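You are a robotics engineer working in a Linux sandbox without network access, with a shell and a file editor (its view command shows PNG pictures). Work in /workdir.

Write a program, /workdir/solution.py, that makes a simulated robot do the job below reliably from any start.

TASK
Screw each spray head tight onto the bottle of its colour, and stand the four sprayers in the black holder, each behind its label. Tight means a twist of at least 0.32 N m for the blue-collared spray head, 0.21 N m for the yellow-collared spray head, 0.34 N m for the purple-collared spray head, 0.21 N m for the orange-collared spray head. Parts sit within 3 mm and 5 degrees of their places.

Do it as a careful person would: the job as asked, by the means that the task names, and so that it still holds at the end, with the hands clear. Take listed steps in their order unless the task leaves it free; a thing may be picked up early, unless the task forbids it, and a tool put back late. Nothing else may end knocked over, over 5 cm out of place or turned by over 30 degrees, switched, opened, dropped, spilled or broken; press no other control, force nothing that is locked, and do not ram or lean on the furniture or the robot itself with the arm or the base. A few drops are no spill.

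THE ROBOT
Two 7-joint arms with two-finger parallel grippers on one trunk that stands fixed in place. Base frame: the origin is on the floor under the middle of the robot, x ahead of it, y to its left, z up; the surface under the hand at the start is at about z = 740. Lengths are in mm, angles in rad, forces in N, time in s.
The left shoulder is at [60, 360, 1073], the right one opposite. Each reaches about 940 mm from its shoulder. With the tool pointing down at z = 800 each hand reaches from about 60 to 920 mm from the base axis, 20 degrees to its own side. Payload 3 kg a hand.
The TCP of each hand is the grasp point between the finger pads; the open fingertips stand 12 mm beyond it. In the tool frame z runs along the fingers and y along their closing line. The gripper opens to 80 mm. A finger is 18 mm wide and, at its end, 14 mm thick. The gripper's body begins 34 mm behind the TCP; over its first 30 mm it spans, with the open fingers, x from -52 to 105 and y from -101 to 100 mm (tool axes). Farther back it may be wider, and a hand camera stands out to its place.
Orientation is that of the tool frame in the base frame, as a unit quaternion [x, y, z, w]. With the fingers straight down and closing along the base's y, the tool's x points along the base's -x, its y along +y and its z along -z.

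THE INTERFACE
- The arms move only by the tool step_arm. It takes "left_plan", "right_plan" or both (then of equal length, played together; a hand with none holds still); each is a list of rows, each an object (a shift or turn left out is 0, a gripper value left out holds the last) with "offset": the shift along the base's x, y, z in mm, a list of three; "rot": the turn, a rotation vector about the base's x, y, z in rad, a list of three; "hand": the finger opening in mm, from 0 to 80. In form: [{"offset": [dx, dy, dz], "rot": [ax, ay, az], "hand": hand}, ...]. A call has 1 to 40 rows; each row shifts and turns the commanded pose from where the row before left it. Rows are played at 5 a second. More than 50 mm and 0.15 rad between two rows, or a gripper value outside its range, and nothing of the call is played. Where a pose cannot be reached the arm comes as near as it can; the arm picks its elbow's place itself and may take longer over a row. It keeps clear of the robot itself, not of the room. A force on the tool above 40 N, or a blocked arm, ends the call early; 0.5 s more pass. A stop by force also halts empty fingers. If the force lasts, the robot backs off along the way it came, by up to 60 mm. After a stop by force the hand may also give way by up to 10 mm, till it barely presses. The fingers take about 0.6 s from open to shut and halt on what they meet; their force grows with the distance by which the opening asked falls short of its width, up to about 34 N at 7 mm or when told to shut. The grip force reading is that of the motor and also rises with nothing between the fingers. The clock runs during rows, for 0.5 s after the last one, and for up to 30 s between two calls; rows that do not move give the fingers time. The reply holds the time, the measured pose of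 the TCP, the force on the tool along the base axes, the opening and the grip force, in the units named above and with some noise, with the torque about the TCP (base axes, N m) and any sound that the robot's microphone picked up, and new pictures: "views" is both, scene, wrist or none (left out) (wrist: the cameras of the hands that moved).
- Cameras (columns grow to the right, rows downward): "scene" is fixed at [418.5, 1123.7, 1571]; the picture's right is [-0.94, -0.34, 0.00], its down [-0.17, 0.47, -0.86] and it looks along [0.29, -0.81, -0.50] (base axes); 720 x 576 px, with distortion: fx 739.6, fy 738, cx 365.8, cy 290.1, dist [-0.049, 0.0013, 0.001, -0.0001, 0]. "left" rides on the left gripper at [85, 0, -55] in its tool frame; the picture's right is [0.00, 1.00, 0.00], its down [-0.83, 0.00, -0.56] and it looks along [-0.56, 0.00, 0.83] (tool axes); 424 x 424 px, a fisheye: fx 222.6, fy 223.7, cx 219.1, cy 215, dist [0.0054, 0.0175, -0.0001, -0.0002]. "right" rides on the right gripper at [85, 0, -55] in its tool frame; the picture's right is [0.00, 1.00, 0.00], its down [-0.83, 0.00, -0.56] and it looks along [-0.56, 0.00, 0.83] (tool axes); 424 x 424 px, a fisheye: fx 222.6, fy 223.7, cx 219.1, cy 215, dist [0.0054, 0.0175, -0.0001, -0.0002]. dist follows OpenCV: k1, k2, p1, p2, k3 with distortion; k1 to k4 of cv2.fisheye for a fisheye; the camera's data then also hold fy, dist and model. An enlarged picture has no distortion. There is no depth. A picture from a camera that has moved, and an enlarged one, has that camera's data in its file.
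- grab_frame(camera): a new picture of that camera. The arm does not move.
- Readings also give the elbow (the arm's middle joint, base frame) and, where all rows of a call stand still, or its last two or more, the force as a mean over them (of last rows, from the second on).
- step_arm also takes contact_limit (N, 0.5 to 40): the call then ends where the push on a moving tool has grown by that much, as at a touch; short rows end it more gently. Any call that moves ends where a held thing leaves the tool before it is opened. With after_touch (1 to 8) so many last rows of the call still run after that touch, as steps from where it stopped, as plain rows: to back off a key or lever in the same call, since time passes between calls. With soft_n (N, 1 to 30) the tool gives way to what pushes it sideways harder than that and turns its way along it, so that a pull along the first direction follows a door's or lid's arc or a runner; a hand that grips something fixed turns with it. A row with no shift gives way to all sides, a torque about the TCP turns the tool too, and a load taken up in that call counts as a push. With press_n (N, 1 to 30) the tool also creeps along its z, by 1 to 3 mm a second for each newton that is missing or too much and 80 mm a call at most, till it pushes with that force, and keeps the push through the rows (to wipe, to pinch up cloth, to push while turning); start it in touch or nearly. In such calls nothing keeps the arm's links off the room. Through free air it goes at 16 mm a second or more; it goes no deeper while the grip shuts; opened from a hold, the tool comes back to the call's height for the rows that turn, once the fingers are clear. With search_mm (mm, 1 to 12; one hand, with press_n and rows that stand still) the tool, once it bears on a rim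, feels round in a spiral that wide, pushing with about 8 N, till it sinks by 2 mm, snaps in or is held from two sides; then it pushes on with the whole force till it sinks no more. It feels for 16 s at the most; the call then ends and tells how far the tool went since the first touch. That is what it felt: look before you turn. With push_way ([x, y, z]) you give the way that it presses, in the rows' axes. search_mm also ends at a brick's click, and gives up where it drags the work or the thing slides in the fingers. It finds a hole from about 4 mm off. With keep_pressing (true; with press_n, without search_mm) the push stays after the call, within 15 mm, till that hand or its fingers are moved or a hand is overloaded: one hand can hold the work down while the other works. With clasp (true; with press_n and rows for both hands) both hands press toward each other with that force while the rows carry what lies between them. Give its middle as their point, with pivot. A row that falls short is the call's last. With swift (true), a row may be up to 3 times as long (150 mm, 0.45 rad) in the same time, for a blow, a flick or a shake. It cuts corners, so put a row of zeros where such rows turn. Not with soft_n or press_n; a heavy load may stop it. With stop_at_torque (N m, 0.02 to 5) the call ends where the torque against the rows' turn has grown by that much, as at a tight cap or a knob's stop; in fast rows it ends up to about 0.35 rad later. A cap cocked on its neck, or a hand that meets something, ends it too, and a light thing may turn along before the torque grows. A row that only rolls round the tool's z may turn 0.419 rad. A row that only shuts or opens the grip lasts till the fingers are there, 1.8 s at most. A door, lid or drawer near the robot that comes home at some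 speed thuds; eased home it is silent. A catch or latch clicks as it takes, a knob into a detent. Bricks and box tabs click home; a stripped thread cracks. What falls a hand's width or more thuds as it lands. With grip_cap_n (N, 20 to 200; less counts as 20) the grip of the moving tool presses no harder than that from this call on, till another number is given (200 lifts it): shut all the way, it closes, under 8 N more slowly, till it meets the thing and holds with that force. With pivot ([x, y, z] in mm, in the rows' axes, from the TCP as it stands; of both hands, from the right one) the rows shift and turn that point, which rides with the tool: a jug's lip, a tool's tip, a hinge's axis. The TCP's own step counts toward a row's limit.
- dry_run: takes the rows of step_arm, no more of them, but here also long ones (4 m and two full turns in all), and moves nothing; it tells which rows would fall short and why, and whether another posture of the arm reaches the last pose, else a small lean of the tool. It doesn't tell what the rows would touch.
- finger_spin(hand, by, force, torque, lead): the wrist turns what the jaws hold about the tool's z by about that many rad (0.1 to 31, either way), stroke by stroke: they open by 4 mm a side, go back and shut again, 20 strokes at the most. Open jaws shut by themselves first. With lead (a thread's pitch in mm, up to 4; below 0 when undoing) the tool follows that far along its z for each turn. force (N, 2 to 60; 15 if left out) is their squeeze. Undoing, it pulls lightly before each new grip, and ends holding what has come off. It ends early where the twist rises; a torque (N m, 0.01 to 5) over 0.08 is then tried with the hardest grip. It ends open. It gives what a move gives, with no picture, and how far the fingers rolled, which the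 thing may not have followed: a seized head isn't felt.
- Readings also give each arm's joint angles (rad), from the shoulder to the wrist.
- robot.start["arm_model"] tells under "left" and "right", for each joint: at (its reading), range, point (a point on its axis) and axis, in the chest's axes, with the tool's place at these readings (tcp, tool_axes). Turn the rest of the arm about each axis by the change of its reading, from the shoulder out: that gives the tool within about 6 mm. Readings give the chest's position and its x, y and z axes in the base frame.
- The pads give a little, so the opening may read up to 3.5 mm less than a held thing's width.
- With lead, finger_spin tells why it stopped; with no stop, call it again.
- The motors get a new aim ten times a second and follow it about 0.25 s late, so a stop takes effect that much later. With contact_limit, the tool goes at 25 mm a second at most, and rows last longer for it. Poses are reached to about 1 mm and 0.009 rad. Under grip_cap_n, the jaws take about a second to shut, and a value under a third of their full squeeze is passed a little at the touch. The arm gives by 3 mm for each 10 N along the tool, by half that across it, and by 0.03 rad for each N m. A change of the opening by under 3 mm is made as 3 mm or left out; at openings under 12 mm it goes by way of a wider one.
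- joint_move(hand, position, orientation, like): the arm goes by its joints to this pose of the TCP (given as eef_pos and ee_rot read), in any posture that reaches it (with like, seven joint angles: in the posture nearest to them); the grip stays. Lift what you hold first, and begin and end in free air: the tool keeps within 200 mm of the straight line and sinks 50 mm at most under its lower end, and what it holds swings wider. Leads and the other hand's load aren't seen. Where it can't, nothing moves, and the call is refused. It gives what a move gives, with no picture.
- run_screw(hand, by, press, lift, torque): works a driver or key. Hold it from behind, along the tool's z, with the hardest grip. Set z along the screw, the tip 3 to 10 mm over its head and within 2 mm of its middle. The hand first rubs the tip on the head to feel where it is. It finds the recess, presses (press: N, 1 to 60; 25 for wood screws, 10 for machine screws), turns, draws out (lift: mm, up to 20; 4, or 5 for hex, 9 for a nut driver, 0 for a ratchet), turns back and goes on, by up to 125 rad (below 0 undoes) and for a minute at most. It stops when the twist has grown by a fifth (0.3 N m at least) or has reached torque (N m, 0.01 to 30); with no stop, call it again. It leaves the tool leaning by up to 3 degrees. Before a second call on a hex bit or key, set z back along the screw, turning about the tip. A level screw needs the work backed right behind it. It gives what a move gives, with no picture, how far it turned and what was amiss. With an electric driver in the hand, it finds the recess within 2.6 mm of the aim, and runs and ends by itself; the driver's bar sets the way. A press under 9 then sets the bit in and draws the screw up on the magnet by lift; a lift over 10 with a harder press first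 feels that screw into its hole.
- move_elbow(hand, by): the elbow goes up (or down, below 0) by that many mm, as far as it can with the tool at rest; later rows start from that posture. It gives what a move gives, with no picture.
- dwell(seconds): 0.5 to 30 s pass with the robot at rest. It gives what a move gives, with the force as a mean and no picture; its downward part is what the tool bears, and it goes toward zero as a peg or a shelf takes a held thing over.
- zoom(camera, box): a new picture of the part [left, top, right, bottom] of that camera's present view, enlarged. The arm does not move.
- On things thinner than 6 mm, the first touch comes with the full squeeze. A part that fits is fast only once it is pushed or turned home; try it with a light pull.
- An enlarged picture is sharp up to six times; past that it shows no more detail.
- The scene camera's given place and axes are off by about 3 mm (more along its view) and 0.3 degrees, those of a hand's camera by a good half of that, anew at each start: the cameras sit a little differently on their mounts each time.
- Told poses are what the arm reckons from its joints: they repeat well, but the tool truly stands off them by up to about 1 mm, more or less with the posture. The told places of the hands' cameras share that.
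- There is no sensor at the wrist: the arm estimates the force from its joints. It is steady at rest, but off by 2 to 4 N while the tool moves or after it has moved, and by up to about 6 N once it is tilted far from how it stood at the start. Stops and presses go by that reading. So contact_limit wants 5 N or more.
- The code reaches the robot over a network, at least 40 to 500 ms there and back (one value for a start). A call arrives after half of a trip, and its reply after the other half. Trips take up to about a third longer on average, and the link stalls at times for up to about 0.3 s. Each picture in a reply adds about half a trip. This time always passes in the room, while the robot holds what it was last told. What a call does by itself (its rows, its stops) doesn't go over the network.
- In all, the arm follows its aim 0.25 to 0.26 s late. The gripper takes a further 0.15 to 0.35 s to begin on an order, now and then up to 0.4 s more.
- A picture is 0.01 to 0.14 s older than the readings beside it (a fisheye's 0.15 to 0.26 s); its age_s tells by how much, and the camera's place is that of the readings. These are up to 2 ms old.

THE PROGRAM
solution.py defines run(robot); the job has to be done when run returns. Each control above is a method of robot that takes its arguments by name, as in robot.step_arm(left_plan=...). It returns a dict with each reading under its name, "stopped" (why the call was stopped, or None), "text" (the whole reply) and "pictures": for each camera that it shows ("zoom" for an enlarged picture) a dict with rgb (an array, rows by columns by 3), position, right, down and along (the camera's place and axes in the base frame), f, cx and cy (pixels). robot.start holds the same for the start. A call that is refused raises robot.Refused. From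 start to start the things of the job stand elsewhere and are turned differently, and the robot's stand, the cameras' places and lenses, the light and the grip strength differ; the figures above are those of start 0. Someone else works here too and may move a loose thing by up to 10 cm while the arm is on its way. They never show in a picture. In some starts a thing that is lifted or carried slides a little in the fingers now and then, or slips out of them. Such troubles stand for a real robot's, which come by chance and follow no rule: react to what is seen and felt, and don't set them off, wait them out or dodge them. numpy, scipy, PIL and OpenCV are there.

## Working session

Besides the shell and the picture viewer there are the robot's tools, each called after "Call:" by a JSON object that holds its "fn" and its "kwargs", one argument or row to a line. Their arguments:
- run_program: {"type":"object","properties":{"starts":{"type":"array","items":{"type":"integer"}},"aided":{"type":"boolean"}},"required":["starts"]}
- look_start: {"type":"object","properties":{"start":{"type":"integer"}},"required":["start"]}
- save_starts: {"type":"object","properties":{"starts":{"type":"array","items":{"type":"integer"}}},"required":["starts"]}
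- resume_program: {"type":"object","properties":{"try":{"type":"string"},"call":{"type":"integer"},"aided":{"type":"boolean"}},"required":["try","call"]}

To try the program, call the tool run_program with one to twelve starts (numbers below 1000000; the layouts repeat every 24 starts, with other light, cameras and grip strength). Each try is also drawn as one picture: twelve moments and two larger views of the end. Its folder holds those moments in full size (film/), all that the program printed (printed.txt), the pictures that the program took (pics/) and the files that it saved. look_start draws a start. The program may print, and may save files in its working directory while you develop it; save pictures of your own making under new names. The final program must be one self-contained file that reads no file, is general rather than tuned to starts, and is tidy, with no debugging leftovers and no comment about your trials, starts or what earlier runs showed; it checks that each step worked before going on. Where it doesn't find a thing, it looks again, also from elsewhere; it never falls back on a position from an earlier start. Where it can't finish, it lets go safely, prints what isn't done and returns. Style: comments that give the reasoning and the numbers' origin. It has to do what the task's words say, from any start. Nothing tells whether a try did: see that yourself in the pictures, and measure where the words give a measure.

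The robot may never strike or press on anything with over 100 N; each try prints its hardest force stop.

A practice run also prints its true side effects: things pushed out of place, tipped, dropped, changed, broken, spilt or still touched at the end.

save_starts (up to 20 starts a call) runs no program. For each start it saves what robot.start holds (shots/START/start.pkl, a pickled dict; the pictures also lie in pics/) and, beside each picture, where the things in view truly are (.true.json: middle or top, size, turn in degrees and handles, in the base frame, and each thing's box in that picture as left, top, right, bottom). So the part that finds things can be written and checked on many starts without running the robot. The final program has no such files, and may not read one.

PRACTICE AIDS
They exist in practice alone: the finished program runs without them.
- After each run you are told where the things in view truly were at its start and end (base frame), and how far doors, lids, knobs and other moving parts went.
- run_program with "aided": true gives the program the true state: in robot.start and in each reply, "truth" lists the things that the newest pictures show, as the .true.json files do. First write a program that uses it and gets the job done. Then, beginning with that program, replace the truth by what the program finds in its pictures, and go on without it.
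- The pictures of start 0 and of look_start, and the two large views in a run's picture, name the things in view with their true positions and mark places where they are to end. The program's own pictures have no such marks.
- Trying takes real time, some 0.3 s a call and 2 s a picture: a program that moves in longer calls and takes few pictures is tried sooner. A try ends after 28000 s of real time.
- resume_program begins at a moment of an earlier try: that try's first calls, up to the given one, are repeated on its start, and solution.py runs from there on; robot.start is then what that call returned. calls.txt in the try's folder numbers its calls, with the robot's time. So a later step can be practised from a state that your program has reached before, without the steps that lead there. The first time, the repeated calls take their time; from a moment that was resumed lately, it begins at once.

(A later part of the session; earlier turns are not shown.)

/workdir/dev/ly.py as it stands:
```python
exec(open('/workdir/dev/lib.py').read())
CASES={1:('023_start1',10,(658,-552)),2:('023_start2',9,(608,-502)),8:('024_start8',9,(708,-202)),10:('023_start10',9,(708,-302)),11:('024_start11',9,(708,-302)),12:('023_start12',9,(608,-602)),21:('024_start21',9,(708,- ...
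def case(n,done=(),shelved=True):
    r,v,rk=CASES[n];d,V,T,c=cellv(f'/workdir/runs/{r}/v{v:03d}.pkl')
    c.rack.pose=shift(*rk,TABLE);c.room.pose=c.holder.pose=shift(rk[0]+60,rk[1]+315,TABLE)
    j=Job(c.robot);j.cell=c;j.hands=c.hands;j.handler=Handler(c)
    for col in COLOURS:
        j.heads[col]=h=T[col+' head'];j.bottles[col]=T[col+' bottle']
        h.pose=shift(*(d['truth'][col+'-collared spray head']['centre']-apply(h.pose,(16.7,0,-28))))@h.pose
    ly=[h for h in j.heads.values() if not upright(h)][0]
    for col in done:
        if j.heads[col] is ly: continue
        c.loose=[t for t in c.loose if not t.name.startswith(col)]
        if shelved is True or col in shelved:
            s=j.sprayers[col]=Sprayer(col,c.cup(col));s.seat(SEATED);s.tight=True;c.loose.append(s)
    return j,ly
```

```bash
cd /workdir && cat dev/debug.py; echo ------; cat dev/lib.py; echo -----; cat dev/plan.py; echo ----; cat build.sh; ls runs/038_start128 | head -20; ls runs/038_start128/pics | wc -l
```

```text
# ---- development instrumentation (not part of the final program) ----
import pickle, time, traceback
_LOG = open('trace.txt', 'w'); _S = dict(truth={}, n=0, job=None, views=None, t0=time.time(), troubles=0)
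def _p(*a): print(*a, file=_LOG, flush=True)
def _d(T): return 'None' if T is None else f'({T[0,3]:.1f},{T[1,3]:.1f},{T[2,3]-TABLE:.1f}) a{heading(T)/DEG:.0f} l{lean(T)/DEG:.1f}'
def _err(t):
    if t.pose is None or ' ' not in t.name: return ''
    c, kind = t.name.split(); o = ''
    for k, n, m in (('bottle', c + ' bottle', (0, 0, PROFILES[c][-1][0] / 2)), ('head', c + '-collared spray head', (16.7, 0, -28 + getattr(t, 'collar', 0)))):
        tr = _S['truth'].get(n)
        if tr and kind in (k, 'sprayer'): o += f" e{k[0]}{np.round(apply(t.pose, m) - tr['centre'], 1).tolist()} y{tr.get('yaw'):.0f} t{tr.get('tilt')}".replace(', ', ',')
    return o
def _draw(view, things, others):
    im = np.clip(view.rgb[:, :, ::-1] * 190, 0, 255).astype(np.uint8).copy()
    for t in things:
        for tint in {p.tint for p in t.parts}:
            if t.pose is None: continue
            P, N = outline(t, tint, view, others)
            for u in view.project(P) if len(P) else (): cv2.circle(im, tuple(np.round(u * 16).astype(int)), 10, (0, 255, 0) if tint else (0, 0, 255), -1, cv2.LINE_AA, 4)
    return cv2.resize(im, None, fx=424 / im.shape[0], fy=424 / im.shape[0], interpolation=cv2.INTER_AREA)
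_MOVES = []
class _Robot:
    def __init__(s, r): s.r = r; s.start = r.start; s.Refused = r.Refused; s.calls = 0
    def __getattr__(s, n):
        def f(**k):
            r = getattr(s.r, n)(**k); s.calls += 1
            if n in ('step_arm', 'joint_move', 'move_elbow'): _MOVES.append((s.calls, n, k, {a: b for a, b in r.items() if a.startswith(HANDS) or a in ('stopped', 'time_s')}))
            for t in r.get('truth') or []: _S['truth'][t['name']] = t
            if n == 'dry_run':
                if 'fall short' in r['text']: _p('      dry:', r['text'][:230].replace('\n', ' '))
            elif 'left_eef_pos' in r:
                for l in r['text'].split('\n'):
                    if not l.startswith(('left_', 'right_', 'time_s', 'chest', 'pictures', 'right joints allow', 'left joints allow')) and 'changed by as much' not in l and 'stops so far' not in l: _p('      |', l[:200])
            return r
        return f
def _wrap(cls, name, after=None, before=None):
    g = getattr(cls, name)
    def f(self, *a, **k):
        if before: before(self, *a, **k)
        t = time.process_time(); r = g(self, *a, **k)
        if after: after(self, r, *a, **k)
        if time.process_time() - t > 8 and name in ('travel', 'choose', 'plan_next'): _p(f'      slow {name} {time.process_time() - t:.0f}s')
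        return r
    setattr(cls, name, f)
def _now(): j = _S['job']; return f"[{j.hands.state['time_s']:.0f}s c{j.cell.robot.calls}]"
def _h(hand): h = _S['job'].hands; s = h.state; return f"{hand[0]} {np.round(place(h.pose(hand)) - [0, 0, TABLE], 1).tolist()} w{h.opening(hand)} F{s[hand + '_contact_force']}".replace(', ', ',')
_fit = fit
def fit(doubts, views, others, reach=10.0):
    r = _fit(doubts, views, others, reach); _S['views'] = views; _S['share'] = r; return r
_View = View.__init__
def _vi(s, picture, white, *a): _View(s, picture, white, *a); s.args = (picture, white, *a)
View.__init__ = _vi
def _snap(tag, things):
    cell = _S['job'].cell; _S['n'] += 1; V = _S['views']
    if V:
        cv2.imwrite(f"v{_S['n']:03d}.jpg", np.hstack([_draw(v, things, cell.in_sight()) for v in V]))
        pickle.dump(dict(white={k: v.tolist() for k, v in cell.white.items()}, corr={k: v.tolist() for k, v in cell.corrections.items()}, tight=[t.name for t in cell.loose if getattr(t, 'tight', 0)], views=[v.args for v in V], doubts=[v.doubt for v in V], things=[t.name for t in things], poses={t.name: t.pose for t in cell.in_sight()}, collars={t.name: t.collar for t in cell.loose if hasattr(t, 'collar')}, state={k: v for k, v in cell.hands.state.items() if k not in ('pictures', 'truth')}, truth=dict(_S['truth']), loads={h: l[0].name for h, l in cell.hands.loads.items()}), open(f"v{_S['n']:03d}.pkl", 'wb'))
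    _p(f"   v{_S['n']} c{cell.robot.calls} {tag}", ' | '.join(f"{t.name} {_d(t.pose)} q{_S['share'].get(t, 0):.2f}{_err(t)}" for t in things))
_measure = Handler.measure
def _m(self, hand, things, *a, **k):
    try: _measure(self, hand, things, *a, **k)
    finally: _snap(hand[0], things)
Handler.measure = _m
_wrap(Cell, 'find', lambda s, r, t, v: _snap(f'find {r}', [t]))
_wrap(Cell, 'calibrate', lambda s, r, h: _p('   calib', h, r, s.corrections[h].round(2).tolist(), round(float(list(_S['share'].values())[0]), 2)))
_wrap(Cell, 'find_rack', lambda s, r: _p('   rack', _d(s.rack.pose), 'holder', _d(s.holder.pose), s.labels))
_wrap(Handler, 'close_in', lambda s, r, h, t, g: _p('   grip', t.name, _h(h), f'tilt {180 - lean(s.hands.pose(h)) / DEG:.0f}', s.hands.joints(h).round(1).tolist()))
_wrap(Hands, 'lower', lambda s, r, h, d: _p('   lower', r, _h(h), _d(s.load(h).pose) if s.load(h) else ''))
_wrap(Hands, 'play', lambda s, r, h, rows, **k: 'press_n' in k and _p('   press', len(rows), _h(h), _err(s.load(h)) if s.load(h) else ''))
_wrap(Job, 'twist', lambda s, r: _p(f"      tw {r:.2f} r{s.hands.state['right_ft_torque'][2]} l{s.hands.state['left_ft_torque'][2]} w{s.hands.opening('right')} {s.hands.opening('left')} F{s.hands.state['right_contact_force']}", [t.get('yaw') for n, t in _S['truth'].items() if s.hands.load('right') and s.hands.load('right').colour in n and 'trig' not in n]))
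for _n in ('survey', 'fetch', 'mount', 'screw', 'shelve', 'back_off'): _wrap(Job, _n, before=lambda s, *a, _n=_n, **k: _p(_now(), _n, *[getattr(x, 'name', x) for x in a]))
_wrap(Job, 'shelve', lambda s, r, t: _p(f'   DONE {t.name} off {s.off_centre(t):.2f}'))
_wrap(Job, 'still_centred', lambda s, r, t: _p(f'   FINAL {t.name} off {s.off_centre(t):.2f}'))
_wrap(Cell, 'travel'); _wrap(Handler, 'choose'); _wrap(Job, 'plan_next')
_wrap(Handler, 'transfer', before=lambda s, t, *a: _p(_now(), 'transfer', t.name))
def _ti(s, *a):
    Exception.__init__(s, *a); _S['troubles'] += 1
    _p(_now(), 'TROUBLE', *a, '<', ' '.join(f.name for f in traceback.extract_stack()[-9:-1] if f.name not in ('f', '_m')))
    if _S['troubles'] > MAX_TROUBLES: raise KeyboardInterrupt
Trouble.__init__ = _ti
def run(robot):
    r = _Robot(robot)
    if '_R' in globals(): r.start = dict(r.start, pictures={c: robot.grab_frame(camera=c)['pictures'][c] for c in (*HANDS, 'scene')})
    for t in r.start.get('truth') or []: _S['truth'][t['name']] = t
    _S['job'] = Job(r)
    if '_R' in globals(): _restore(_S['job'])
    try: _main(_S['job']) if '_main' in globals() else _S['job'].run()
    except KeyboardInterrupt: pass
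    except Exception: _p(traceback.format_exc()); print('CRASH')
    pickle.dump(_MOVES, open('moves.pkl', 'wb'))
    _p(_now(), f"end real {time.time() - _S['t0']:.0f}s cpu {time.process_time():.0f}s")
_wrap(Hands, 'unwind', lambda s, r, h: abs(s.joints(h) - _S['j']).max() > 0.01 and _p('   unwind', _h(h), _S['j'].round(1).tolist(), s.joints(h).round(1).tolist()), lambda s, h: _S.update(j=s.joints(h)))
------
import sys,glob,pickle,json,time
sys.path.insert(0,'/workdir');sys.path.insert(0,'/workdir/dev')
for _f in sorted(glob.glob('/workdir/src/*.py')): exec(compile(open(_f).read(),_f,'exec'))
from rect import hs,vs
np.set_printoptions(precision=2,suppress=True,linewidth=160)
def rpose(st,h):
    T=np.eye(4);T[:3,:3]=Rotation.from_quat(st[h+'_ee_rot']).as_matrix();T[:3,3]=st[h+'_eef_pos'];return T
def draw(view,things,others=(),k=1.5,white=False,edges=False):
    im=np.clip(view.rgb[:,:,::-1]*190,0,255).astype(np.uint8);im=cv2.resize(im,None,fx=k,fy=k,interpolation=cv2.INTER_CUBIC)
    def dots(P,c):
        for u in (view.project(P)+.5)*k-.5:
            if np.isfinite(u).all() and abs(u).max()<5000: cv2.circle(im,tuple(np.round(u*16).astype(int)),12,c,-1,cv2.LINE_AA,4)
    for t in things:
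        for tint in {p.tint for p in t.parts}:
            if tint is None and not white: continue
            P,N=outline(t,tint,view,others)
            if len(P):
                dots(P,(0,255,0) if tint else (0,0,255))
                if edges and tint:
                    o,_=find_edges(view,tint,P,N,3);dots(P+N*o[:,None],(255,0,255))
    return im
def desc(T):
    return f'({T[0,3]:.1f},{T[1,3]:.1f},{T[2,3]:.1f}) head {heading(T)/DEG:.1f} lean {lean(T)/DEG:.1f}'
def table_white(pic):
    v=View(pic,np.ones(3),0,0,1)
    g=np.array([(x,y,TABLE) for x in range(480,860,10) for y in range(-260,100,10)]);u=v.project(g);u=u[v.contains(u)]
    c=sample(v.rgb,u[None])[0];m=c.min(1);return np.median(c[m>=np.percentile(m,60)],0)
def logviews(path):
    L=pickle.load(open(path+'/log.pkl','rb'));W={};C={}
    n=int(path.split('start')[-1]);s=pickle.load(open(f'/workdir/shots/{n}/start.pkl','rb'))
    for c in('left','right','scene'):
        W[c]=table_white(s['pictures'][c])
        if c!='scene':
            T=rpose(s,c);t=Thing('p',PAD_PARTS,T);fit({t:(T,[5,5,5,1e-4,1e-4,1e-4])},[View(s['pictures'][c],W[c],c,0,1e-3)],[],4);C[c]=-place(inverse(T)@t.pose)
    out=[]
    for e in L:
        c=[k for k in W if e['tag'].startswith(k)][0]
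        cor=0 if c=='scene' else rpose(e['st'],c)[:3,:3]@C[c]
        v=View(e['pic'],W[c],c,(c,tuple(np.round(np.array(e['pic']['position'])/10))),8 if c=='scene' else .4,cor)
        v.hands=[Thing(h,finger_parts(round(e['st'][h+'_grip_width']))+HAND_PARTS,rpose(e['st'],h)) for h in HANDS];v.e=e
        out.append(v)
    return out
def rectv(v,F,ur,vr,s=8,grid=5):
    us=np.arange(ur[0],ur[1],1/s);ws=np.arange(vr[1],vr[0],-1/s);uu,vv=np.meshgrid(us,ws)
    P=apply(F,np.c_[uu.ravel(),0*uu.ravel(),vv.ravel()])
    im=np.clip(sample(v.rgb,v.project(P).reshape(*uu.shape,2))[:,:,::-1]*200,0,255).astype(np.uint8).copy();o=im.copy()
    U=range(int(np.ceil(ur[0]/grid))*grid,ur[1],grid);Vv=range(int(np.ceil(vr[0]/grid))*grid,vr[1],grid)
    for u in U: c=int(round((u-ur[0])*s));cv2.line(o,(c,0),(c,9999),(0,160,0),1)
    for w in Vv: c=int(round((vr[1]-w)*s));cv2.line(o,(0,c),(9999,c),(0,160,0),1)
    im=cv2.addWeighted(im,.7,o,.3,0)
    for u in U: cv2.putText(im,str(u),(int((u-ur[0])*s)+1,12),0,.38,(0,0,255),1)
    for w in Vv: cv2.putText(im,str(w),(0,int((vr[1]-w)*s)-1),0,.38,(0,0,255),1)
    return im
def resid(things,views,others,reach=2.0):
    tot=[];w=[]
    for v in views:
        for t in things:
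            for tint in {p.tint for p in t.parts if p.tint}:
                P,N=outline(t,tint,v,list(others)+v.hands)
                if len(P): o,px=find_edges(v,tint,P,N,reach);tot+=list(np.minimum(abs(np.nan_to_num(o,nan=1.5)),1.5));w+=list(1/(.3+px))
    return np.average(tot,weights=w)
def descend(f,x,steps=(.8,.4,.2),between=None):
    x=np.array(x,float)
    for s in steps:
        if between: between(x)
        b=f(x)
        for i in range(len(x)):
            for d in(s,-s):
                ok=False
                while True:
                    y=x.copy();y[i]+=d;c=f(y)
                    if c<b-1e-4: x,b,ok=y,c,True
                    else: break
                if ok: break
        print(s,round(b,3),x.round(1).tolist(),flush=True)
    return x
def loadv(path):
    d=pickle.load(open(path,'rb'));V=[View(*a) for a in d['views']]
    for v,x in zip(V,d['doubts']): v.doubt=x
    T={}
    for n,p in d['poses'].items():
        if n.endswith('-arm'): continue
        if n in HANDS: t=Thing(n,hand_parts(n,round(d['state'][n+'_grip_width'])),p)
        elif n=='holder': t=Thing(n,holder_parts(['orange','purple','yellow','blue']),p)
        elif n=='rack': t=Thing(n,rack_parts(),p)
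        else:
            c,k=n.split()
            if k=='sprayer': t=Sprayer(c,p);t.seat(t.height-d['collars'][n])
            else: t=(Head if k=='head' else Bottle)(c);t.pose=p
        T[n]=t
    return d,V,T
def err(t,truth):
    if t.pose is None or ' ' not in t.name: return ''
    c, kind = t.name.split(); o = ''
    for k, n, m in (('bottle', c + ' bottle', (0, 0, PROFILES[c][-1][0] / 2)), ('head', c + '-collared spray head', (16.7, 0, -28 + getattr(t, 'collar', 0)))):
        tr = truth.get(n)
        if tr and kind in (k, 'sprayer'): o += f" e{k[0]}{np.round(apply(t.pose, m) - tr['centre'], 1).tolist()} y{tr.get('yaw'):.0f} t{tr.get('tilt')}".replace(', ', ',')
    return o
class FakeRobot:
    Refused=KeyError
    def __init__(s,n): s.start=pickle.load(open(f'/workdir/shots/{n%24}/start.pkl','rb'))
def cellv(path):
    d,V,T=loadv(path);c=Cell(FakeRobot(int(path.split('start')[-1].split('/')[0])));c.hands.state=d['state'];c.hands.arms={h:Kinematics(dict(c.robot.start,**{k:d['state'][k] for k in ('chest axes','chest position')}),h) for h in HANDS}
    c.holder=T['holder'];c.room.pose=c.holder.pose;c.labels=['orange','purple','yellow','blue']
    if 'rack' in T: c.rack=T['rack']
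    c.loose=[t for n,t in T.items() if ' ' in n]
    for h,n in d['loads'].items(): c.hands.attach(h,T[n])
    return d,V,T,c
def drawq(view,things,others=(),k=1.5):
    im=np.clip(view.rgb[:,:,::-1]*190,0,255).astype(np.uint8);im=cv2.resize(im,None,fx=k,fy=k,interpolation=cv2.INTER_CUBIC)
    for t in things:
        for tint in {p.tint for p in t.parts if p.tint}:
            P,N=outline(t,tint,view,others)
            if not len(P): continue
            o,px=find_edges(view,tint,P,N,1.5);ok=np.nan_to_num(abs(o),nan=99)<1+px
            for u,g in zip((view.project(P)+.5)*k-.5,ok): cv2.circle(im,tuple(np.round(u*16).astype(int)),14,(0,255,0) if g else (0,0,255),-1,cv2.LINE_AA,4)
    return im
import re
def jobv(path):
    d,V,T,c=cellv(path);j=Job(c.robot);j.cell=c;j.hands=c.hands;j.handler=Handler(c)
    for col in COLOURS:
        if col+' sprayer' in T: j.sprayers[col]=T[col+' sprayer']
        else: j.heads[col]=T.get(col+' head',j.heads[col]);j.bottles[col]=T.get(col+' bottle',j.bottles[col])
    return d,V,T,j
def before(run,c):
    v=[int(m[1]) for l in open(f'/workdir/runs/{run}/trace.txt') if (m:=re.match(r'   v(\d+) c(\d+)',l)) and int(m[2])<=c][-1]
    return jobv(f'/workdir/runs/{run}/v{v:03d}.pkl')
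-----
# offline: plan the whole job from the true start places
exec(open('/workdir/dev/ly.py').read())
from multiprocessing import Pool
RK={0:(708,-252),9:(708,-252),17:(708,-252),8:(708,-202),22:(708,-202),23:(708,-202),7:(708,-352),1:(658,-552),2:(608,-502),6:(608,-502),12:(608,-602)}
def truejob(n):
    if n in CASES: return case(n)[0]
    j=Job(FakeRobot(n));c=j.cell;rk=RK.get(n,(708,-302));T={}
    for f in glob.glob(f'/workdir/shots/{n}/pics/*.true.json'):
        for t in json.load(open(f))['things']: T[t['name']]=t
    c.rack.pose=shift(*rk,TABLE);c.room.pose=c.holder.pose=shift(rk[0]+60,rk[1]+315,TABLE);c.labels=['orange','purple','yellow','blue']
    for col in COLOURS:
        j.bottles[col].pose=shift(*T[col+' bottle']['centre'][:2],TABLE)
        t=T[col+'-collared spray head'];j.heads[col].pose=shift(*t['centre'])@turn(z=(t['yaw']+180)*DEG)@shift(-16.7,0,28)
    return j
def waist_way(j,s):
    w=j.waist_grasp(s,place(s.pose))
    if not w: return 'NOWAIST'
    away=np.arctan2(w.pose[1,2],w.pose[0,2]);foot=shift(*place(s.pose));s.pose=foot@turn(z=away+60*DEG);o=f'w{away/DEG:.0f}'
    tg=np.r_[place(foot)[:2],TABLE+120];st=gaze((min(tg[0],500),max(tg[1]+380,150),TABLE+430),tg)
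    for g in shroud_grasps(s.collar):
        ob=Obstacles(j.cell.known()+[j.cell.room,Thing('right',hand_parts('right',14),s.pose@g.pose)])
        r=next(j.cell.routes('left',st,j.hands.arms['left'].solve(st)[0][0,6],foot@w.pose@shift(z=-STANDOFF),[hand_skin('left',80)],ob),None)
        o+=f'/{r and r[1]}'
    s.pose=foot@turn(z=away)
    return o
def one(n):
    j=truejob(n);c=j.cell;left=list(COLOURS);o=f'{n}:';t0=time.time()
    while left:
        try: col,tr=j.plan_next(j.in_order(left,Counter()))
        except Trouble: return o+' STUCK '+str(left)
        b,h=j.bottles[col],j.heads[col];p=None
        for t,p in tr:
            t.pose=p.goal
            if t is not b: o+=f' ASIDE {t.name} {place(inverse(c.holder.pose)@t.pose)[:2].round()}'
        o+=f" | {col[0]} {p[0][0] if p else '-'}{place(inverse(c.holder.pose)@b.pose)[:2].round().astype(int).tolist()}"
        f=j.plan_fetching(h,b)
        if not f: h.pose=j.plan_freeing(h)[2];o+=' free';f=j.plan_fetching(h,b)
        o+=f' {f and f[0][0]}'
        s=j.sprayers[col]=Sprayer(col,b.pose);s.seat(SEATED);c.loose=[s]+[t for t in c.loose if t not in (b,h)]
        o+=' '+waist_way(j,s)
        def tr(t,hand,g,goal): t.pose=goal
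        j.handler.transfer=tr;j.clear_corner(c.cup(col))
        p=j.plan_shelving(s);o+=f' {p and p[0][0]}{p and round(heading(p[2])/DEG)}';s.pose=p[2] if p else c.cup(col);left.remove(col)
    return o+f' {time.time()-t0:.0f}s'
if __name__=='__main__':
    for o in Pool(2).imap(one,list(map(int,sys.argv[1:])) or range(24)): print(o.replace(', ',','),flush=True)
----
#!/bin/bash
cd /workdir
if [ "$1" = final ]; then cat src/*.py > solution.py; else cat src/*.py dev/debug.py $2 > solution.py; echo "MAX_TROUBLES=${1:-2}" >> solution.py; fi
python3 -m py_compile solution.py && wc -l solution.py
calls.txt
film
film.png
pics
printed.txt
solution.py
438
```

```bash
cd /workdir && cat src/25_things.py
```

```text
# ---------------------------------------------------------------------------------------------
# The loose things and how they can be held
# ---------------------------------------------------------------------------------------------

DOWN = turn(y=np.pi)  # the tool with its fingers down and its camera towards -x
ROLLS = (np.eye(4), turn(z=np.pi))  # the two ways round in which the jaws can close
SHROUD = 52.0  # height of the middle of a head's flat-sided top over its collar's edge
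WAIST = 95.0  # height at which a bottle fits the jaws, at 59 mm, and the trigger is still above them
SLIPPED_ON = 8.0  # a collar drops this far over the neck before the threads meet,
SEATED = 12.0  # and sits this far over it, about one turn later, when it is home

# pose: the tool in the thing's frame; width: of the thing there; opening: of the jaws before.
Grasp = namedtuple("Grasp", "pose width opening penalty")


def tilted(degrees):
    """The tool pointing down and leaning this far towards -x, about its closing line."""
    return turn(y=-degrees * DEG) @ DOWN


def shroud_grasps(base=0.0, tilts=(0,)):
    """By the flat sides of the head's top, best with the camera behind, where no trigger is in its way."""
    return [Grasp(shift(z=base + SHROUD) @ tilted(tilt) @ roll, 14.4, 40, abs(tilt) / 150 + penalty)
            for tilt in tilts for roll, penalty in zip(ROLLS, (0, 0.4))]


def flank_grasps(x, z, closing, width, tilts, swings, short=4, penalty=0.0):
    """From either flank of a head, at (x, z) of its outline.

    The jaws close at an angle of closing degrees to the head's axis, with 4 mm of play a side. They
    stay short of its middle by some mm, which keeps their tips off the table.
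    """
    return [Grasp(shift(x, 0, z) @ turn(y=closing * DEG) @ turn(x=(side * 90 + swing) * DEG)
                  @ tilted(tilt) @ roll @ shift(z=-short),
                  width, max(round(width) + 8, 16), penalty + (abs(tilt) + abs(swing)) / 500)
            for side in (-1, 1) for tilt in tilts for swing in swings for roll in ROLLS]


def round_grasps(height, width, opening, tilts):
    """From all round a bottle."""
    return [Grasp(shift(z=height) @ turn(z=side * DEG) @ tilted(tilt) @ roll, width, opening, tilt / 400)
            for side in range(0, 360, 20) for tilt in tilts for roll in ROLLS]


def toppled_grasps(height, width):
    """Across the waist of a bottle that lies, or across its neck or collar at this height."""
    return (round_grasps(height, width, width + 16, (80, 95, 110))
            + round_grasps(WAIST, 59, 76, (65, 80, 95, 110)))


class Head(Thing):
    """Hangs in a ring of the rack, or lies on a flank with its tube 10 degrees up."""

    rests = [shift(z=TABLE + RING_FLOOR)] + [shift(z=TABLE + 18.5) @ turn(x=side * 100 * DEG)
                                             for side in (-1, 1)]

    def __init__(self, colour):
        super().__init__(f"{colour} head", head_parts(colour))
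        self.colour = colour

    def threads(self, hole):
        """Whether the tube goes down through the ring or the neck that has its middle here."""
        x, y, z = apply(inverse(self.pose), hole)
        return np.hypot(x, y) < 15 and TUBE[-1][2] < z < 15 and lean(self.pose) < 65 * DEG

    def sits_on(self, bottle):
        """Whether the collar has dropped over the bottle's neck."""
        return (self.threads(bottle.mouth()) and lean(self.pose) < 10 * DEG
                and place(self.pose)[2] < bottle.mouth()[2] - SLIPPED_ON / 2)

    def grasps(self):
        """The holds in which it can be put on a bottle."""
        return (shroud_grasps(0, range(-60, 61, 15))
                + flank_grasps(0, 2, 90, 34, range(-30, 31, 10), (-15, 0, 15)))

    def makeshift_grasps(self):
        """Holds that only serve to get it out of a corner."""
        grasps = []
        for x, height in ((14, 60), (-13, 58)):  # between its top and the collar's edge, beside the tube
            grasps += flank_grasps(x, height / 2, 0, height, range(-24, 25, 8), (-10, 0, 10), short=8)
        for x, z, closing in ((0.4, -30, 89), (0.7, -55, 89), (2, -80, 85), (4, -105, 85)):  # by the tube
            grasps += flank_grasps(x, z, closing, 3.5, range(-60, 61, 15), (-20, 0, 20), penalty=-z / 1000)
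        # By the trigger's tip alone, which does not pull the trigger.
        return grasps + flank_grasps(54.5, -2.5, 64, 5.5, range(-42, 43, 6), range(-8, 9, 4), penalty=0.2)


class Bottle(Thing):
    rests = [shift(z=TABLE), shift(z=TABLE + 44) @ turn(x=98 * DEG)]

    def __init__(self, colour):
        super().__init__(f"{colour} bottle", bottle_parts(colour))
        self.colour, self.height = colour, PROFILES[colour][-1][0]

    def grasps(self):
        """By the neck, with the fingertips just short of the shoulder; if it lies, by the waist too."""
        grasps = round_grasps(self.height - 2, 27, 56, (0, 20, 35, 50, 65))
        return grasps if upright(self) else grasps + toppled_grasps(self.height - 5, 27)

    def mouth(self):
        return apply(self.pose, (0, 0, self.height))

    def seats(self):
        """The poses, all round, of a head that has dropped onto the standing bottle."""
        return [shift(*self.mouth()) @ shift(z=-SLIPPED_ON) @ turn(z=angle * DEG)
                for angle in range(0, 360, 15)]


class Sprayer(Thing):
    """A bottle with its head on, in the bottle's frame with x towards the nozzle."""

    rests = Bottle.rests[:1] + [Bottle.rests[1] @ turn(z=a * DEG) for a in (-20, 45, 135, 200)]

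    def __init__(self, colour, pose):
        super().__init__(f"{colour} sprayer", [], pose)
        self.colour, self.height, self.tight = colour, PROFILES[colour][-1][0], False
        self.seat(SLIPPED_ON)

    def seat(self, depth):
        """Put the collar this far down over the neck."""
        self.collar = self.height - depth
        self.parts = bottle_parts(self.colour) + [Part(part.corners + [0, 0, self.collar], part.tint)
                                                  for part in head_parts(self.colour)]

    def grasps(self):
        if upright(self):
            return shroud_grasps(self.collar, range(-30, 31, 15))
        return shroud_grasps(self.collar, range(-90, 91, 15)) + toppled_grasps(self.collar + 7, 34)


def clearance(thing):
    """The height of a thing's lowest point over the table."""
    return apply(thing.pose, thing.skin())[:, 2].min() - TABLE


def upright(thing):
    return lean(thing.pose) < 20 * DEG


def on_its_foot(thing):
    """Whether a bottle stands on the table itself, rather than in a cup."""
    return upright(thing) and place(thing.pose)[2] < TABLE + CUP_FLOOR / 2


@contextmanager
def supposing(thing, pose):
    """Plan for a while as if a thing had another pose, or, with None, were not there."""
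    true_pose, thing.pose = thing.pose, pose
    try:
        yield
    finally:
        thing.pose = true_pose
```

```bash
cd /workdir && ./build.sh 4
```

```text
2248 solution.py
```

Call:
{"fn": "run_program", "kwargs": {
  "starts": [128],
  "aided": true
}}

```text
start 128: the program ran to its end; ended at 1480 s after 697 calls; force stops 0; side effects: none; picture: runs/039_start128/film.png
truly, at the start (base frame, mm): blue bottle middle [715.0, 387.0, 809.0], turned -83.0 degrees; yellow bottle middle [611.0, 142.0, 811.0], turned 51.0 degrees; purple bottle middle [919.0, 300.0, 809.0], turned -45.0 degrees; orange bottle middle [582.0, 324.0, 811.0], turned 146.0 degrees; blue-collared spray head middle [853.0, -166.0, 766.0], turned -142.0 degrees; yellow-collared spray head middle [603.0, -185.0, 839.0], turned -90.0 degrees; purple-collared spray head middle [673.0, -185.0, 839.0], turned -90.0 degrees; orange-collared spray head middle [743.0, -185.0, 839.0], turned -90.0 degrees; yellow trigger middle [603.0, -157.0, 885.0], turned to -0.0 degrees (shut 0.0, open 20.0); purple trigger middle [673.0, -157.0, 885.0], turned to -0.0 degrees (shut 0.0, open 20.0); orange trigger middle [743.0, -157.0, 885.0], turned to -0.0 degrees (shut 0.0, open 20.0); lane divider middle [648.0, -475.0, 775.0], turned -90.0 degrees; blue trigger middle [848.0, -112.0, 760.0], turned to -0.0 degrees (shut 0.0, open 20.0)
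truly, at the end (base frame, mm): blue bottle middle [768.0, 264.0, 813.0], turned -10.0 degrees; yellow bottle middle [768.0, 163.0, 815.0], turned 41.0 degrees; purple bottle middle [768.0, 64.0, 813.0], turned -175.0 degrees; orange bottle middle [767.0, -37.0, 815.0], turned 138.0 degrees; blue-collared spray head middle [786.0, 264.0, 843.0], turned -180.0 degrees; yellow-collared spray head middle [785.0, 163.0, 846.0], turned -179.0 degrees; purple-collared spray head middle [785.0, 64.0, 843.0], turned -180.0 degrees; orange-collared spray head middle [784.0, -37.0, 846.0], turned -180.0 degrees; orange trigger middle [813.0, -37.0, 892.0], turned to -0.0 degrees (shut 0.0, open 20.0); blue trigger middle [814.0, 264.0, 889.0], turned to -0.0 degrees (shut 0.0, open 20.0); yellow trigger middle [813.0, 164.0, 892.0], turned to -0.0 degrees (shut 0.0, open 20.0); purple trigger middle [813.0, 64.0, 889.0], turned to -0.0 degrees (shut 0.0, open 20.0)
truly, parts that move: yellow trigger turns from 0 (shut) to 20 (open) degrees: -0 at the start, -0 to -0 on the way, -0 at the end; purple trigger turns from 0 (shut) to 20 (open) degrees: -0 at the start, -0 to -0 on the way, -0 at the end; orange trigger turns from 0 (shut) to 20 (open) degrees: -0 at the start, -0 to -0 on the way, -0 at the end; blue trigger turns from 0 (shut) to 20 (open) degrees: -0 at the start, -0 to -0 on the way, -0 at the end
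```

```bash
cd /workdir && ./build.sh final && grep -v "^      tw\|^   lower\|^   press" runs/039_start128/trace.txt | cut -c1-170 | grep -v "^   v" | head -80; cat dev/ly.py
```

```text
2153 solution.py
[0s c0] back_off
[0s c0] survey [<<run_path>.Bottle object at 0x7fc1a938ae40>, <<run_path>.Bottle object at 0x7fc1a93fe0d0>, <<run_path>.Bottle object at 0x7fc1a93fe210>, <<run_path>.Bott
   calib right True [0.58, 1.06, 1.16] 0.92
   calib left True [-1.39, -2.62, 1.89] 0.89
   rack (708.1,-202.4,0.0) a0 l0.0 holder (765.5,111.6,-0.3) a0 l0.0 ['orange', 'purple', 'yellow', 'blue']
[10s c32] transfer yellow bottle
   grip yellow bottle l [609.5,142.2,140.5] w25.9 F[0.9,-0.2,1.2] tilt 0 [0.2, 0.4, 0.1, 2.1, -0.1, 0.7, -0.1]
[77s c51] mount yellow
[77s c51] fetch yellow head yellow bottle
   grip yellow head r [603.3,-202.3,179.4] w14.4 F[2.0,0.3,-1.4] tilt 1 [0.3, 0.3, -0.0, 2.2, -0.0, 0.7, -1.3]
[132s c79] screw yellow sprayer
   grip yellow sprayer r [532.5,81.3,185.1] w14.4 F[1.0,0.8,0.6] tilt 0 [0.4, 0.5, 0.4, 1.8, -0.2, 0.9, -1.2]
   grip yellow sprayer r [535.6,83.1,183.7] w14.4 F[0.7,1.0,0.6] tilt 0 [0.5, 0.5, 0.3, 1.8, -0.2, 0.9, -1.3]
   grip yellow sprayer r [540.2,82.7,182.4] w14.4 F[1.0,1.9,0.0] tilt 0 [0.6, 0.5, 0.2, 1.8, -0.1, 0.9, -1.3]
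   grip yellow sprayer r [543.2,80.5,182.9] w14.4 F[2.0,-0.3,-0.6] tilt 0 [0.6, 0.5, 0.1, 1.8, -0.1, 0.9, -1.3]
   grip yellow sprayer r [547.5,81.1,182.1] w14.4 F[1.2,0.4,-0.1] tilt 0 [0.6, 0.5, 0.2, 1.8, -0.1, 0.9, -2.0]
   grip yellow sprayer l [547.8,82.3,95.3] w55.5 F[2.5,1.1,2.8] tilt 68 [0.5, 0.5, -0.2, 2.3, 1.9, 1.1, -2.7]
[301s c148] shelve yellow sprayer
   grip yellow sprayer l [546.5,84.7,182.5] w14.4 F[-0.1,0.2,2.4] tilt 0 [0.6, 0.2, -0.1, 2.2, 0.1, 0.7, -0.2]
   DONE yellow sprayer off 0.38
[351s c177] back_off
[351s c177] survey [<<run_path>.Sprayer object at 0x7fc1a938b380>, <<run_path>.Bottle object at 0x7fc1a938ae40>, <<run_path>.Bottle object at 0x7fc1a93fe210>, <<run_path>
      slow plan_next 17s
[362s c184] transfer purple bottle
   grip purple bottle l [919.6,300.4,137.8] w25.7 F[1.9,0.4,3.3] tilt 35 [0.1, 1.1, -0.1, 1.1, 0.7, 0.5, -0.9]
[429s c204] mount purple
[429s c204] fetch purple head purple bottle
   unwind l [519.1,333.2,416.1] w56.4 F[0.5,-1.2,1.6] [-0.4, -0.4, 0.3, 2.3, 0.6, 1.3, -1.7] [0.1, -0.4, -0.1, 2.3, 0.4, 1.2, -1.6]
   grip purple head r [673.2,-202.3,179.2] w14.4 F[1.4,0.1,-1.0] tilt 1 [0.4, 0.4, -0.2, 1.9, 0.1, 0.8, -1.4]
[483s c231] screw purple sprayer
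   grip purple sprayer r [539.1,53.0,182.7] w14.4 F[2.1,0.8,-0.5] tilt 0 [0.6, 0.4, 0.1, 1.9, -0.1, 0.8, -1.2]
   grip purple sprayer r [542.3,56.0,180.7] w14.4 F[1.7,0.0,-1.0] tilt 0 [0.7, 0.4, 0.1, 1.9, -0.0, 0.8, -1.3]
   grip purple sprayer r [544.2,57.5,179.5] w14.4 F[0.3,0.7,-0.8] tilt 0 [0.7, 0.4, 0.0, 1.9, -0.0, 0.8, -1.3]
   grip purple sprayer r [545.8,59.8,178.7] w14.4 F[1.4,2.0,0.4] tilt 0 [0.7, 0.5, -0.0, 1.8, 0.0, 0.8, -1.3]
   grip purple sprayer r [550.1,61.5,179.2] w14.4 F[1.7,-0.3,0.3] tilt 0 [0.7, 0.5, 0.0, 1.8, -0.0, 0.9, -1.9]
   grip purple sprayer l [549.3,62.3,96.0] w60.7 F[3.0,0.9,2.4] tilt 68 [0.3, 0.5, 0.0, 2.2, 1.7, 1.1, -2.7]
[660s c306] shelve purple sprayer
   grip purple sprayer l [548.5,61.2,179.2] w14.4 F[-0.7,-0.9,1.8] tilt 15 [0.5, 0.2, 0.1, 2.3, 0.2, 0.4, -0.5]
   DONE purple sprayer off 2.03
[734s c351] shelve purple sprayer
   grip purple sprayer l [765.8,64.7,183.5] w14.4 F[0.6,-1.5,1.5] tilt 0 [0.5, 0.9, -0.2, 1.1, 0.1, 1.1, 0.3]
   DONE purple sprayer off 0.53
[762s c370] back_off
[762s c370] survey [<<run_path>.Sprayer object at 0x7fc1a93fe5d0>, <<run_path>.Sprayer object at 0x7fc1a938b380>, <<run_path>.Bottle object at 0x7fc1a938ae40>, <<run_path
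      slow plan_next 16s
[772s c377] transfer orange bottle
   grip orange bottle l [581.3,324.9,140.4] w25.9 F[0.2,-0.6,0.7] tilt 0 [0.3, 0.2, -0.2, 2.3, 0.1, 0.6, -0.4]
[823s c395] mount orange
[823s c395] fetch orange head orange bottle
   unwind l [526.3,455.1,421.1] w55.7 F[0.5,0.0,1.8] [0.5, -0.4, -0.8, 2.2, 0.3, 1.2, -1.6] [-0.1, -0.3, -0.3, 2.2, 0.4, 1.3, -1.8]
   grip orange head r [743.4,-202.2,179.2] w14.4 F[2.0,1.3,0.1] tilt 0 [0.4, 0.6, -0.2, 1.6, 0.2, 1.0, -1.4]
[876s c421] screw orange sprayer
   grip orange sprayer r [567.6,172.8,185.2] w14.4 F[1.5,0.4,0.7] tilt 0 [0.8, 0.7, 0.0, 1.4, -0.0, 1.1, -1.1]
   grip orange sprayer r [571.9,173.5,183.8] w14.4 F[1.9,1.0,0.0] tilt 0 [0.7, 0.8, 0.1, 1.3, -0.1, 1.1, -1.3]
   grip orange sprayer r [576.1,174.3,182.0] w14.4 F[1.9,1.6,-1.2] tilt 0 [0.7, 0.8, 0.2, 1.3, -0.1, 1.1, -1.6]
   grip orange sprayer l [575.5,175.1,95.8] w54.9 F[2.3,1.2,2.2] tilt 68 [0.1, 0.6, -0.0, 2.0, 1.3, 1.3, -2.6]
[990s c472] transfer blue head
   grip blue head r [865.2,-121.4,27.8] w7.6 F[2.0,1.6,-1.4] tilt 36 [0.4, 1.4, -0.1, 0.8, -0.6, 0.8, -1.9]
[1062s c496] shelve orange sprayer
   unwind r [534.6,-322.5,416.3] w16.5 F[1.5,-0.3,-1.4] [0.3, -0.4, -0.4, 2.3, 0.3, 1.1, -1.4] [-0.1, -0.3, 0.0, 2.3, 0.5, 1.1, -1.5]
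   grip orange sprayer l [576.1,177.8,182.5] w14.4 F[1.2,-1.3,1.6] tilt 15 [0.1, 0.2, 0.2, 2.3, 0.4, 0.5, -1.1]
   DONE orange sprayer off 0.72
[1120s c524] back_off
[1120s c524] survey [<<run_path>.Sprayer object at 0x7fc1a93fead0>, <<run_path>.Sprayer object at 0x7fc1a93fe5d0>, <<run_path>.Sprayer object at 0x7fc1a938b380>, <<run_pa
   unwind r [604.9,-120.0,366.3] w16.5 F[1.6,-0.8,-0.8] [-0.0, 0.2, 0.5, 1.7, -0.0, 1.3, 0.6] [0.4, 0.2, 0.0, 1.7, 0.1, 1.3, 0.5]
[1135s c532] transfer blue bottle
   grip blue bottle l [714.9,386.9,137.6] w26.3 F[0.4,-1.7,0.9] tilt 0 [-0.0, 0.6, -0.0, 1.8, 0.0, 0.8, -1.0]
[1175s c550] mount blue
[1175s c550] fetch blue head blue bottle
   grip blue head r [553.9,-42.2,23.9] w32.5 F[1.7,-0.4,-0.7] tilt 11 [0.5, 0.6, 0.0, 2.1, -0.5, 0.3, 1.1]
[1238s c579] screw blue sprayer
   grip blue sprayer r [532.4,229.0,183.6] w14.4 F[2.8,0.6,-1.9] tilt 0 [0.5, 0.9, 0.5, 1.2, -0.5, 1.2, -0.5]
   grip blue sprayer r [534.2,232.4,181.9] w14.4 F[2.1,-0.4,-0.8] tilt 0 [0.5, 0.9, 0.6, 1.2, -0.5, 1.2, -1.3]
   grip blue sprayer r [536.7,234.5,180.1] w14.4 F[1.7,-0.2,-0.1] tilt 0 [0.6, 0.9, 0.5, 1.2, -0.4, 1.2, -1.3]
   grip blue sprayer r [539.6,235.5,179.3] w14.4 F[1.6,0.7,0.5] tilt 0 [0.6, 0.9, 0.4, 1.1, -0.4, 1.2, -1.3]
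   grip blue sprayer r [543.5,238.2,179.5] w14.4 F[2.4,1.7,-1.0] tilt 0 [0.6, 0.9, 0.4, 1.1, -0.4, 1.2, -1.4]
   grip blue sprayer l [543.8,239.5,95.0] w59.7 F[3.2,0.1,0.8] tilt 68 [0.1, 0.6, -0.2, 2.1, 1.2, 1.4, -2.7]
[1411s c652] shelve blue sprayer
   grip blue sprayer l [543.7,241.2,179.0] w14.4 F[0.8,-1.2,-0.5] tilt 0 [0.2, 0.1, 0.0, 2.4, -0.0, 0.7, -0.9]
   DONE blue sprayer off 0.71
exec(open('/workdir/dev/lib.py').read())
CASES={1:('023_start1',10,(658,-552)),2:('023_start2',9,(608,-502)),8:('024_start8',9,(708,-202)),10:('023_start10',9,(708,-302)),11:('024_start11',9,(708,-302)),12:('023_start12',9,(608,-602)),21:('024_start21',9,(708,-302))}
def case(n,done=(),shelved=True):
    r,v,rk=CASES[n];d,V,T,c=cellv(f'/workdir/runs/{r}/v{v:03d}.pkl')
    c.rack.pose=shift(*rk,TABLE);c.room.pose=c.holder.pose=shift(rk[0]+60,rk[1]+315,TABLE)
    j=Job(c.robot);j.cell=c;j.hands=c.hands;j.handler=Handler(c)
    for col in COLOURS:
        j.heads[col]=h=T[col+' head'];j.bottles[col]=T[col+' bottle']
        h.pose=shift(*(d['truth'][col+'-collared spray head']['centre']-apply(h.pose,(16.7,0,-28))))@h.pose
    ly=[h for h in j.heads.values() if not upright(h)][0]
    for col in done:
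        if j.heads[col] is ly: continue
        c.loose=[t for t in c.loose if not t.name.startswith(col)]
        if shelved is True or col in shelved:
            s=j.sprayers[col]=Sprayer(col,c.cup(col));s.seat(SEATED);s.tight=True;c.loose.append(s)
    return j,ly
```

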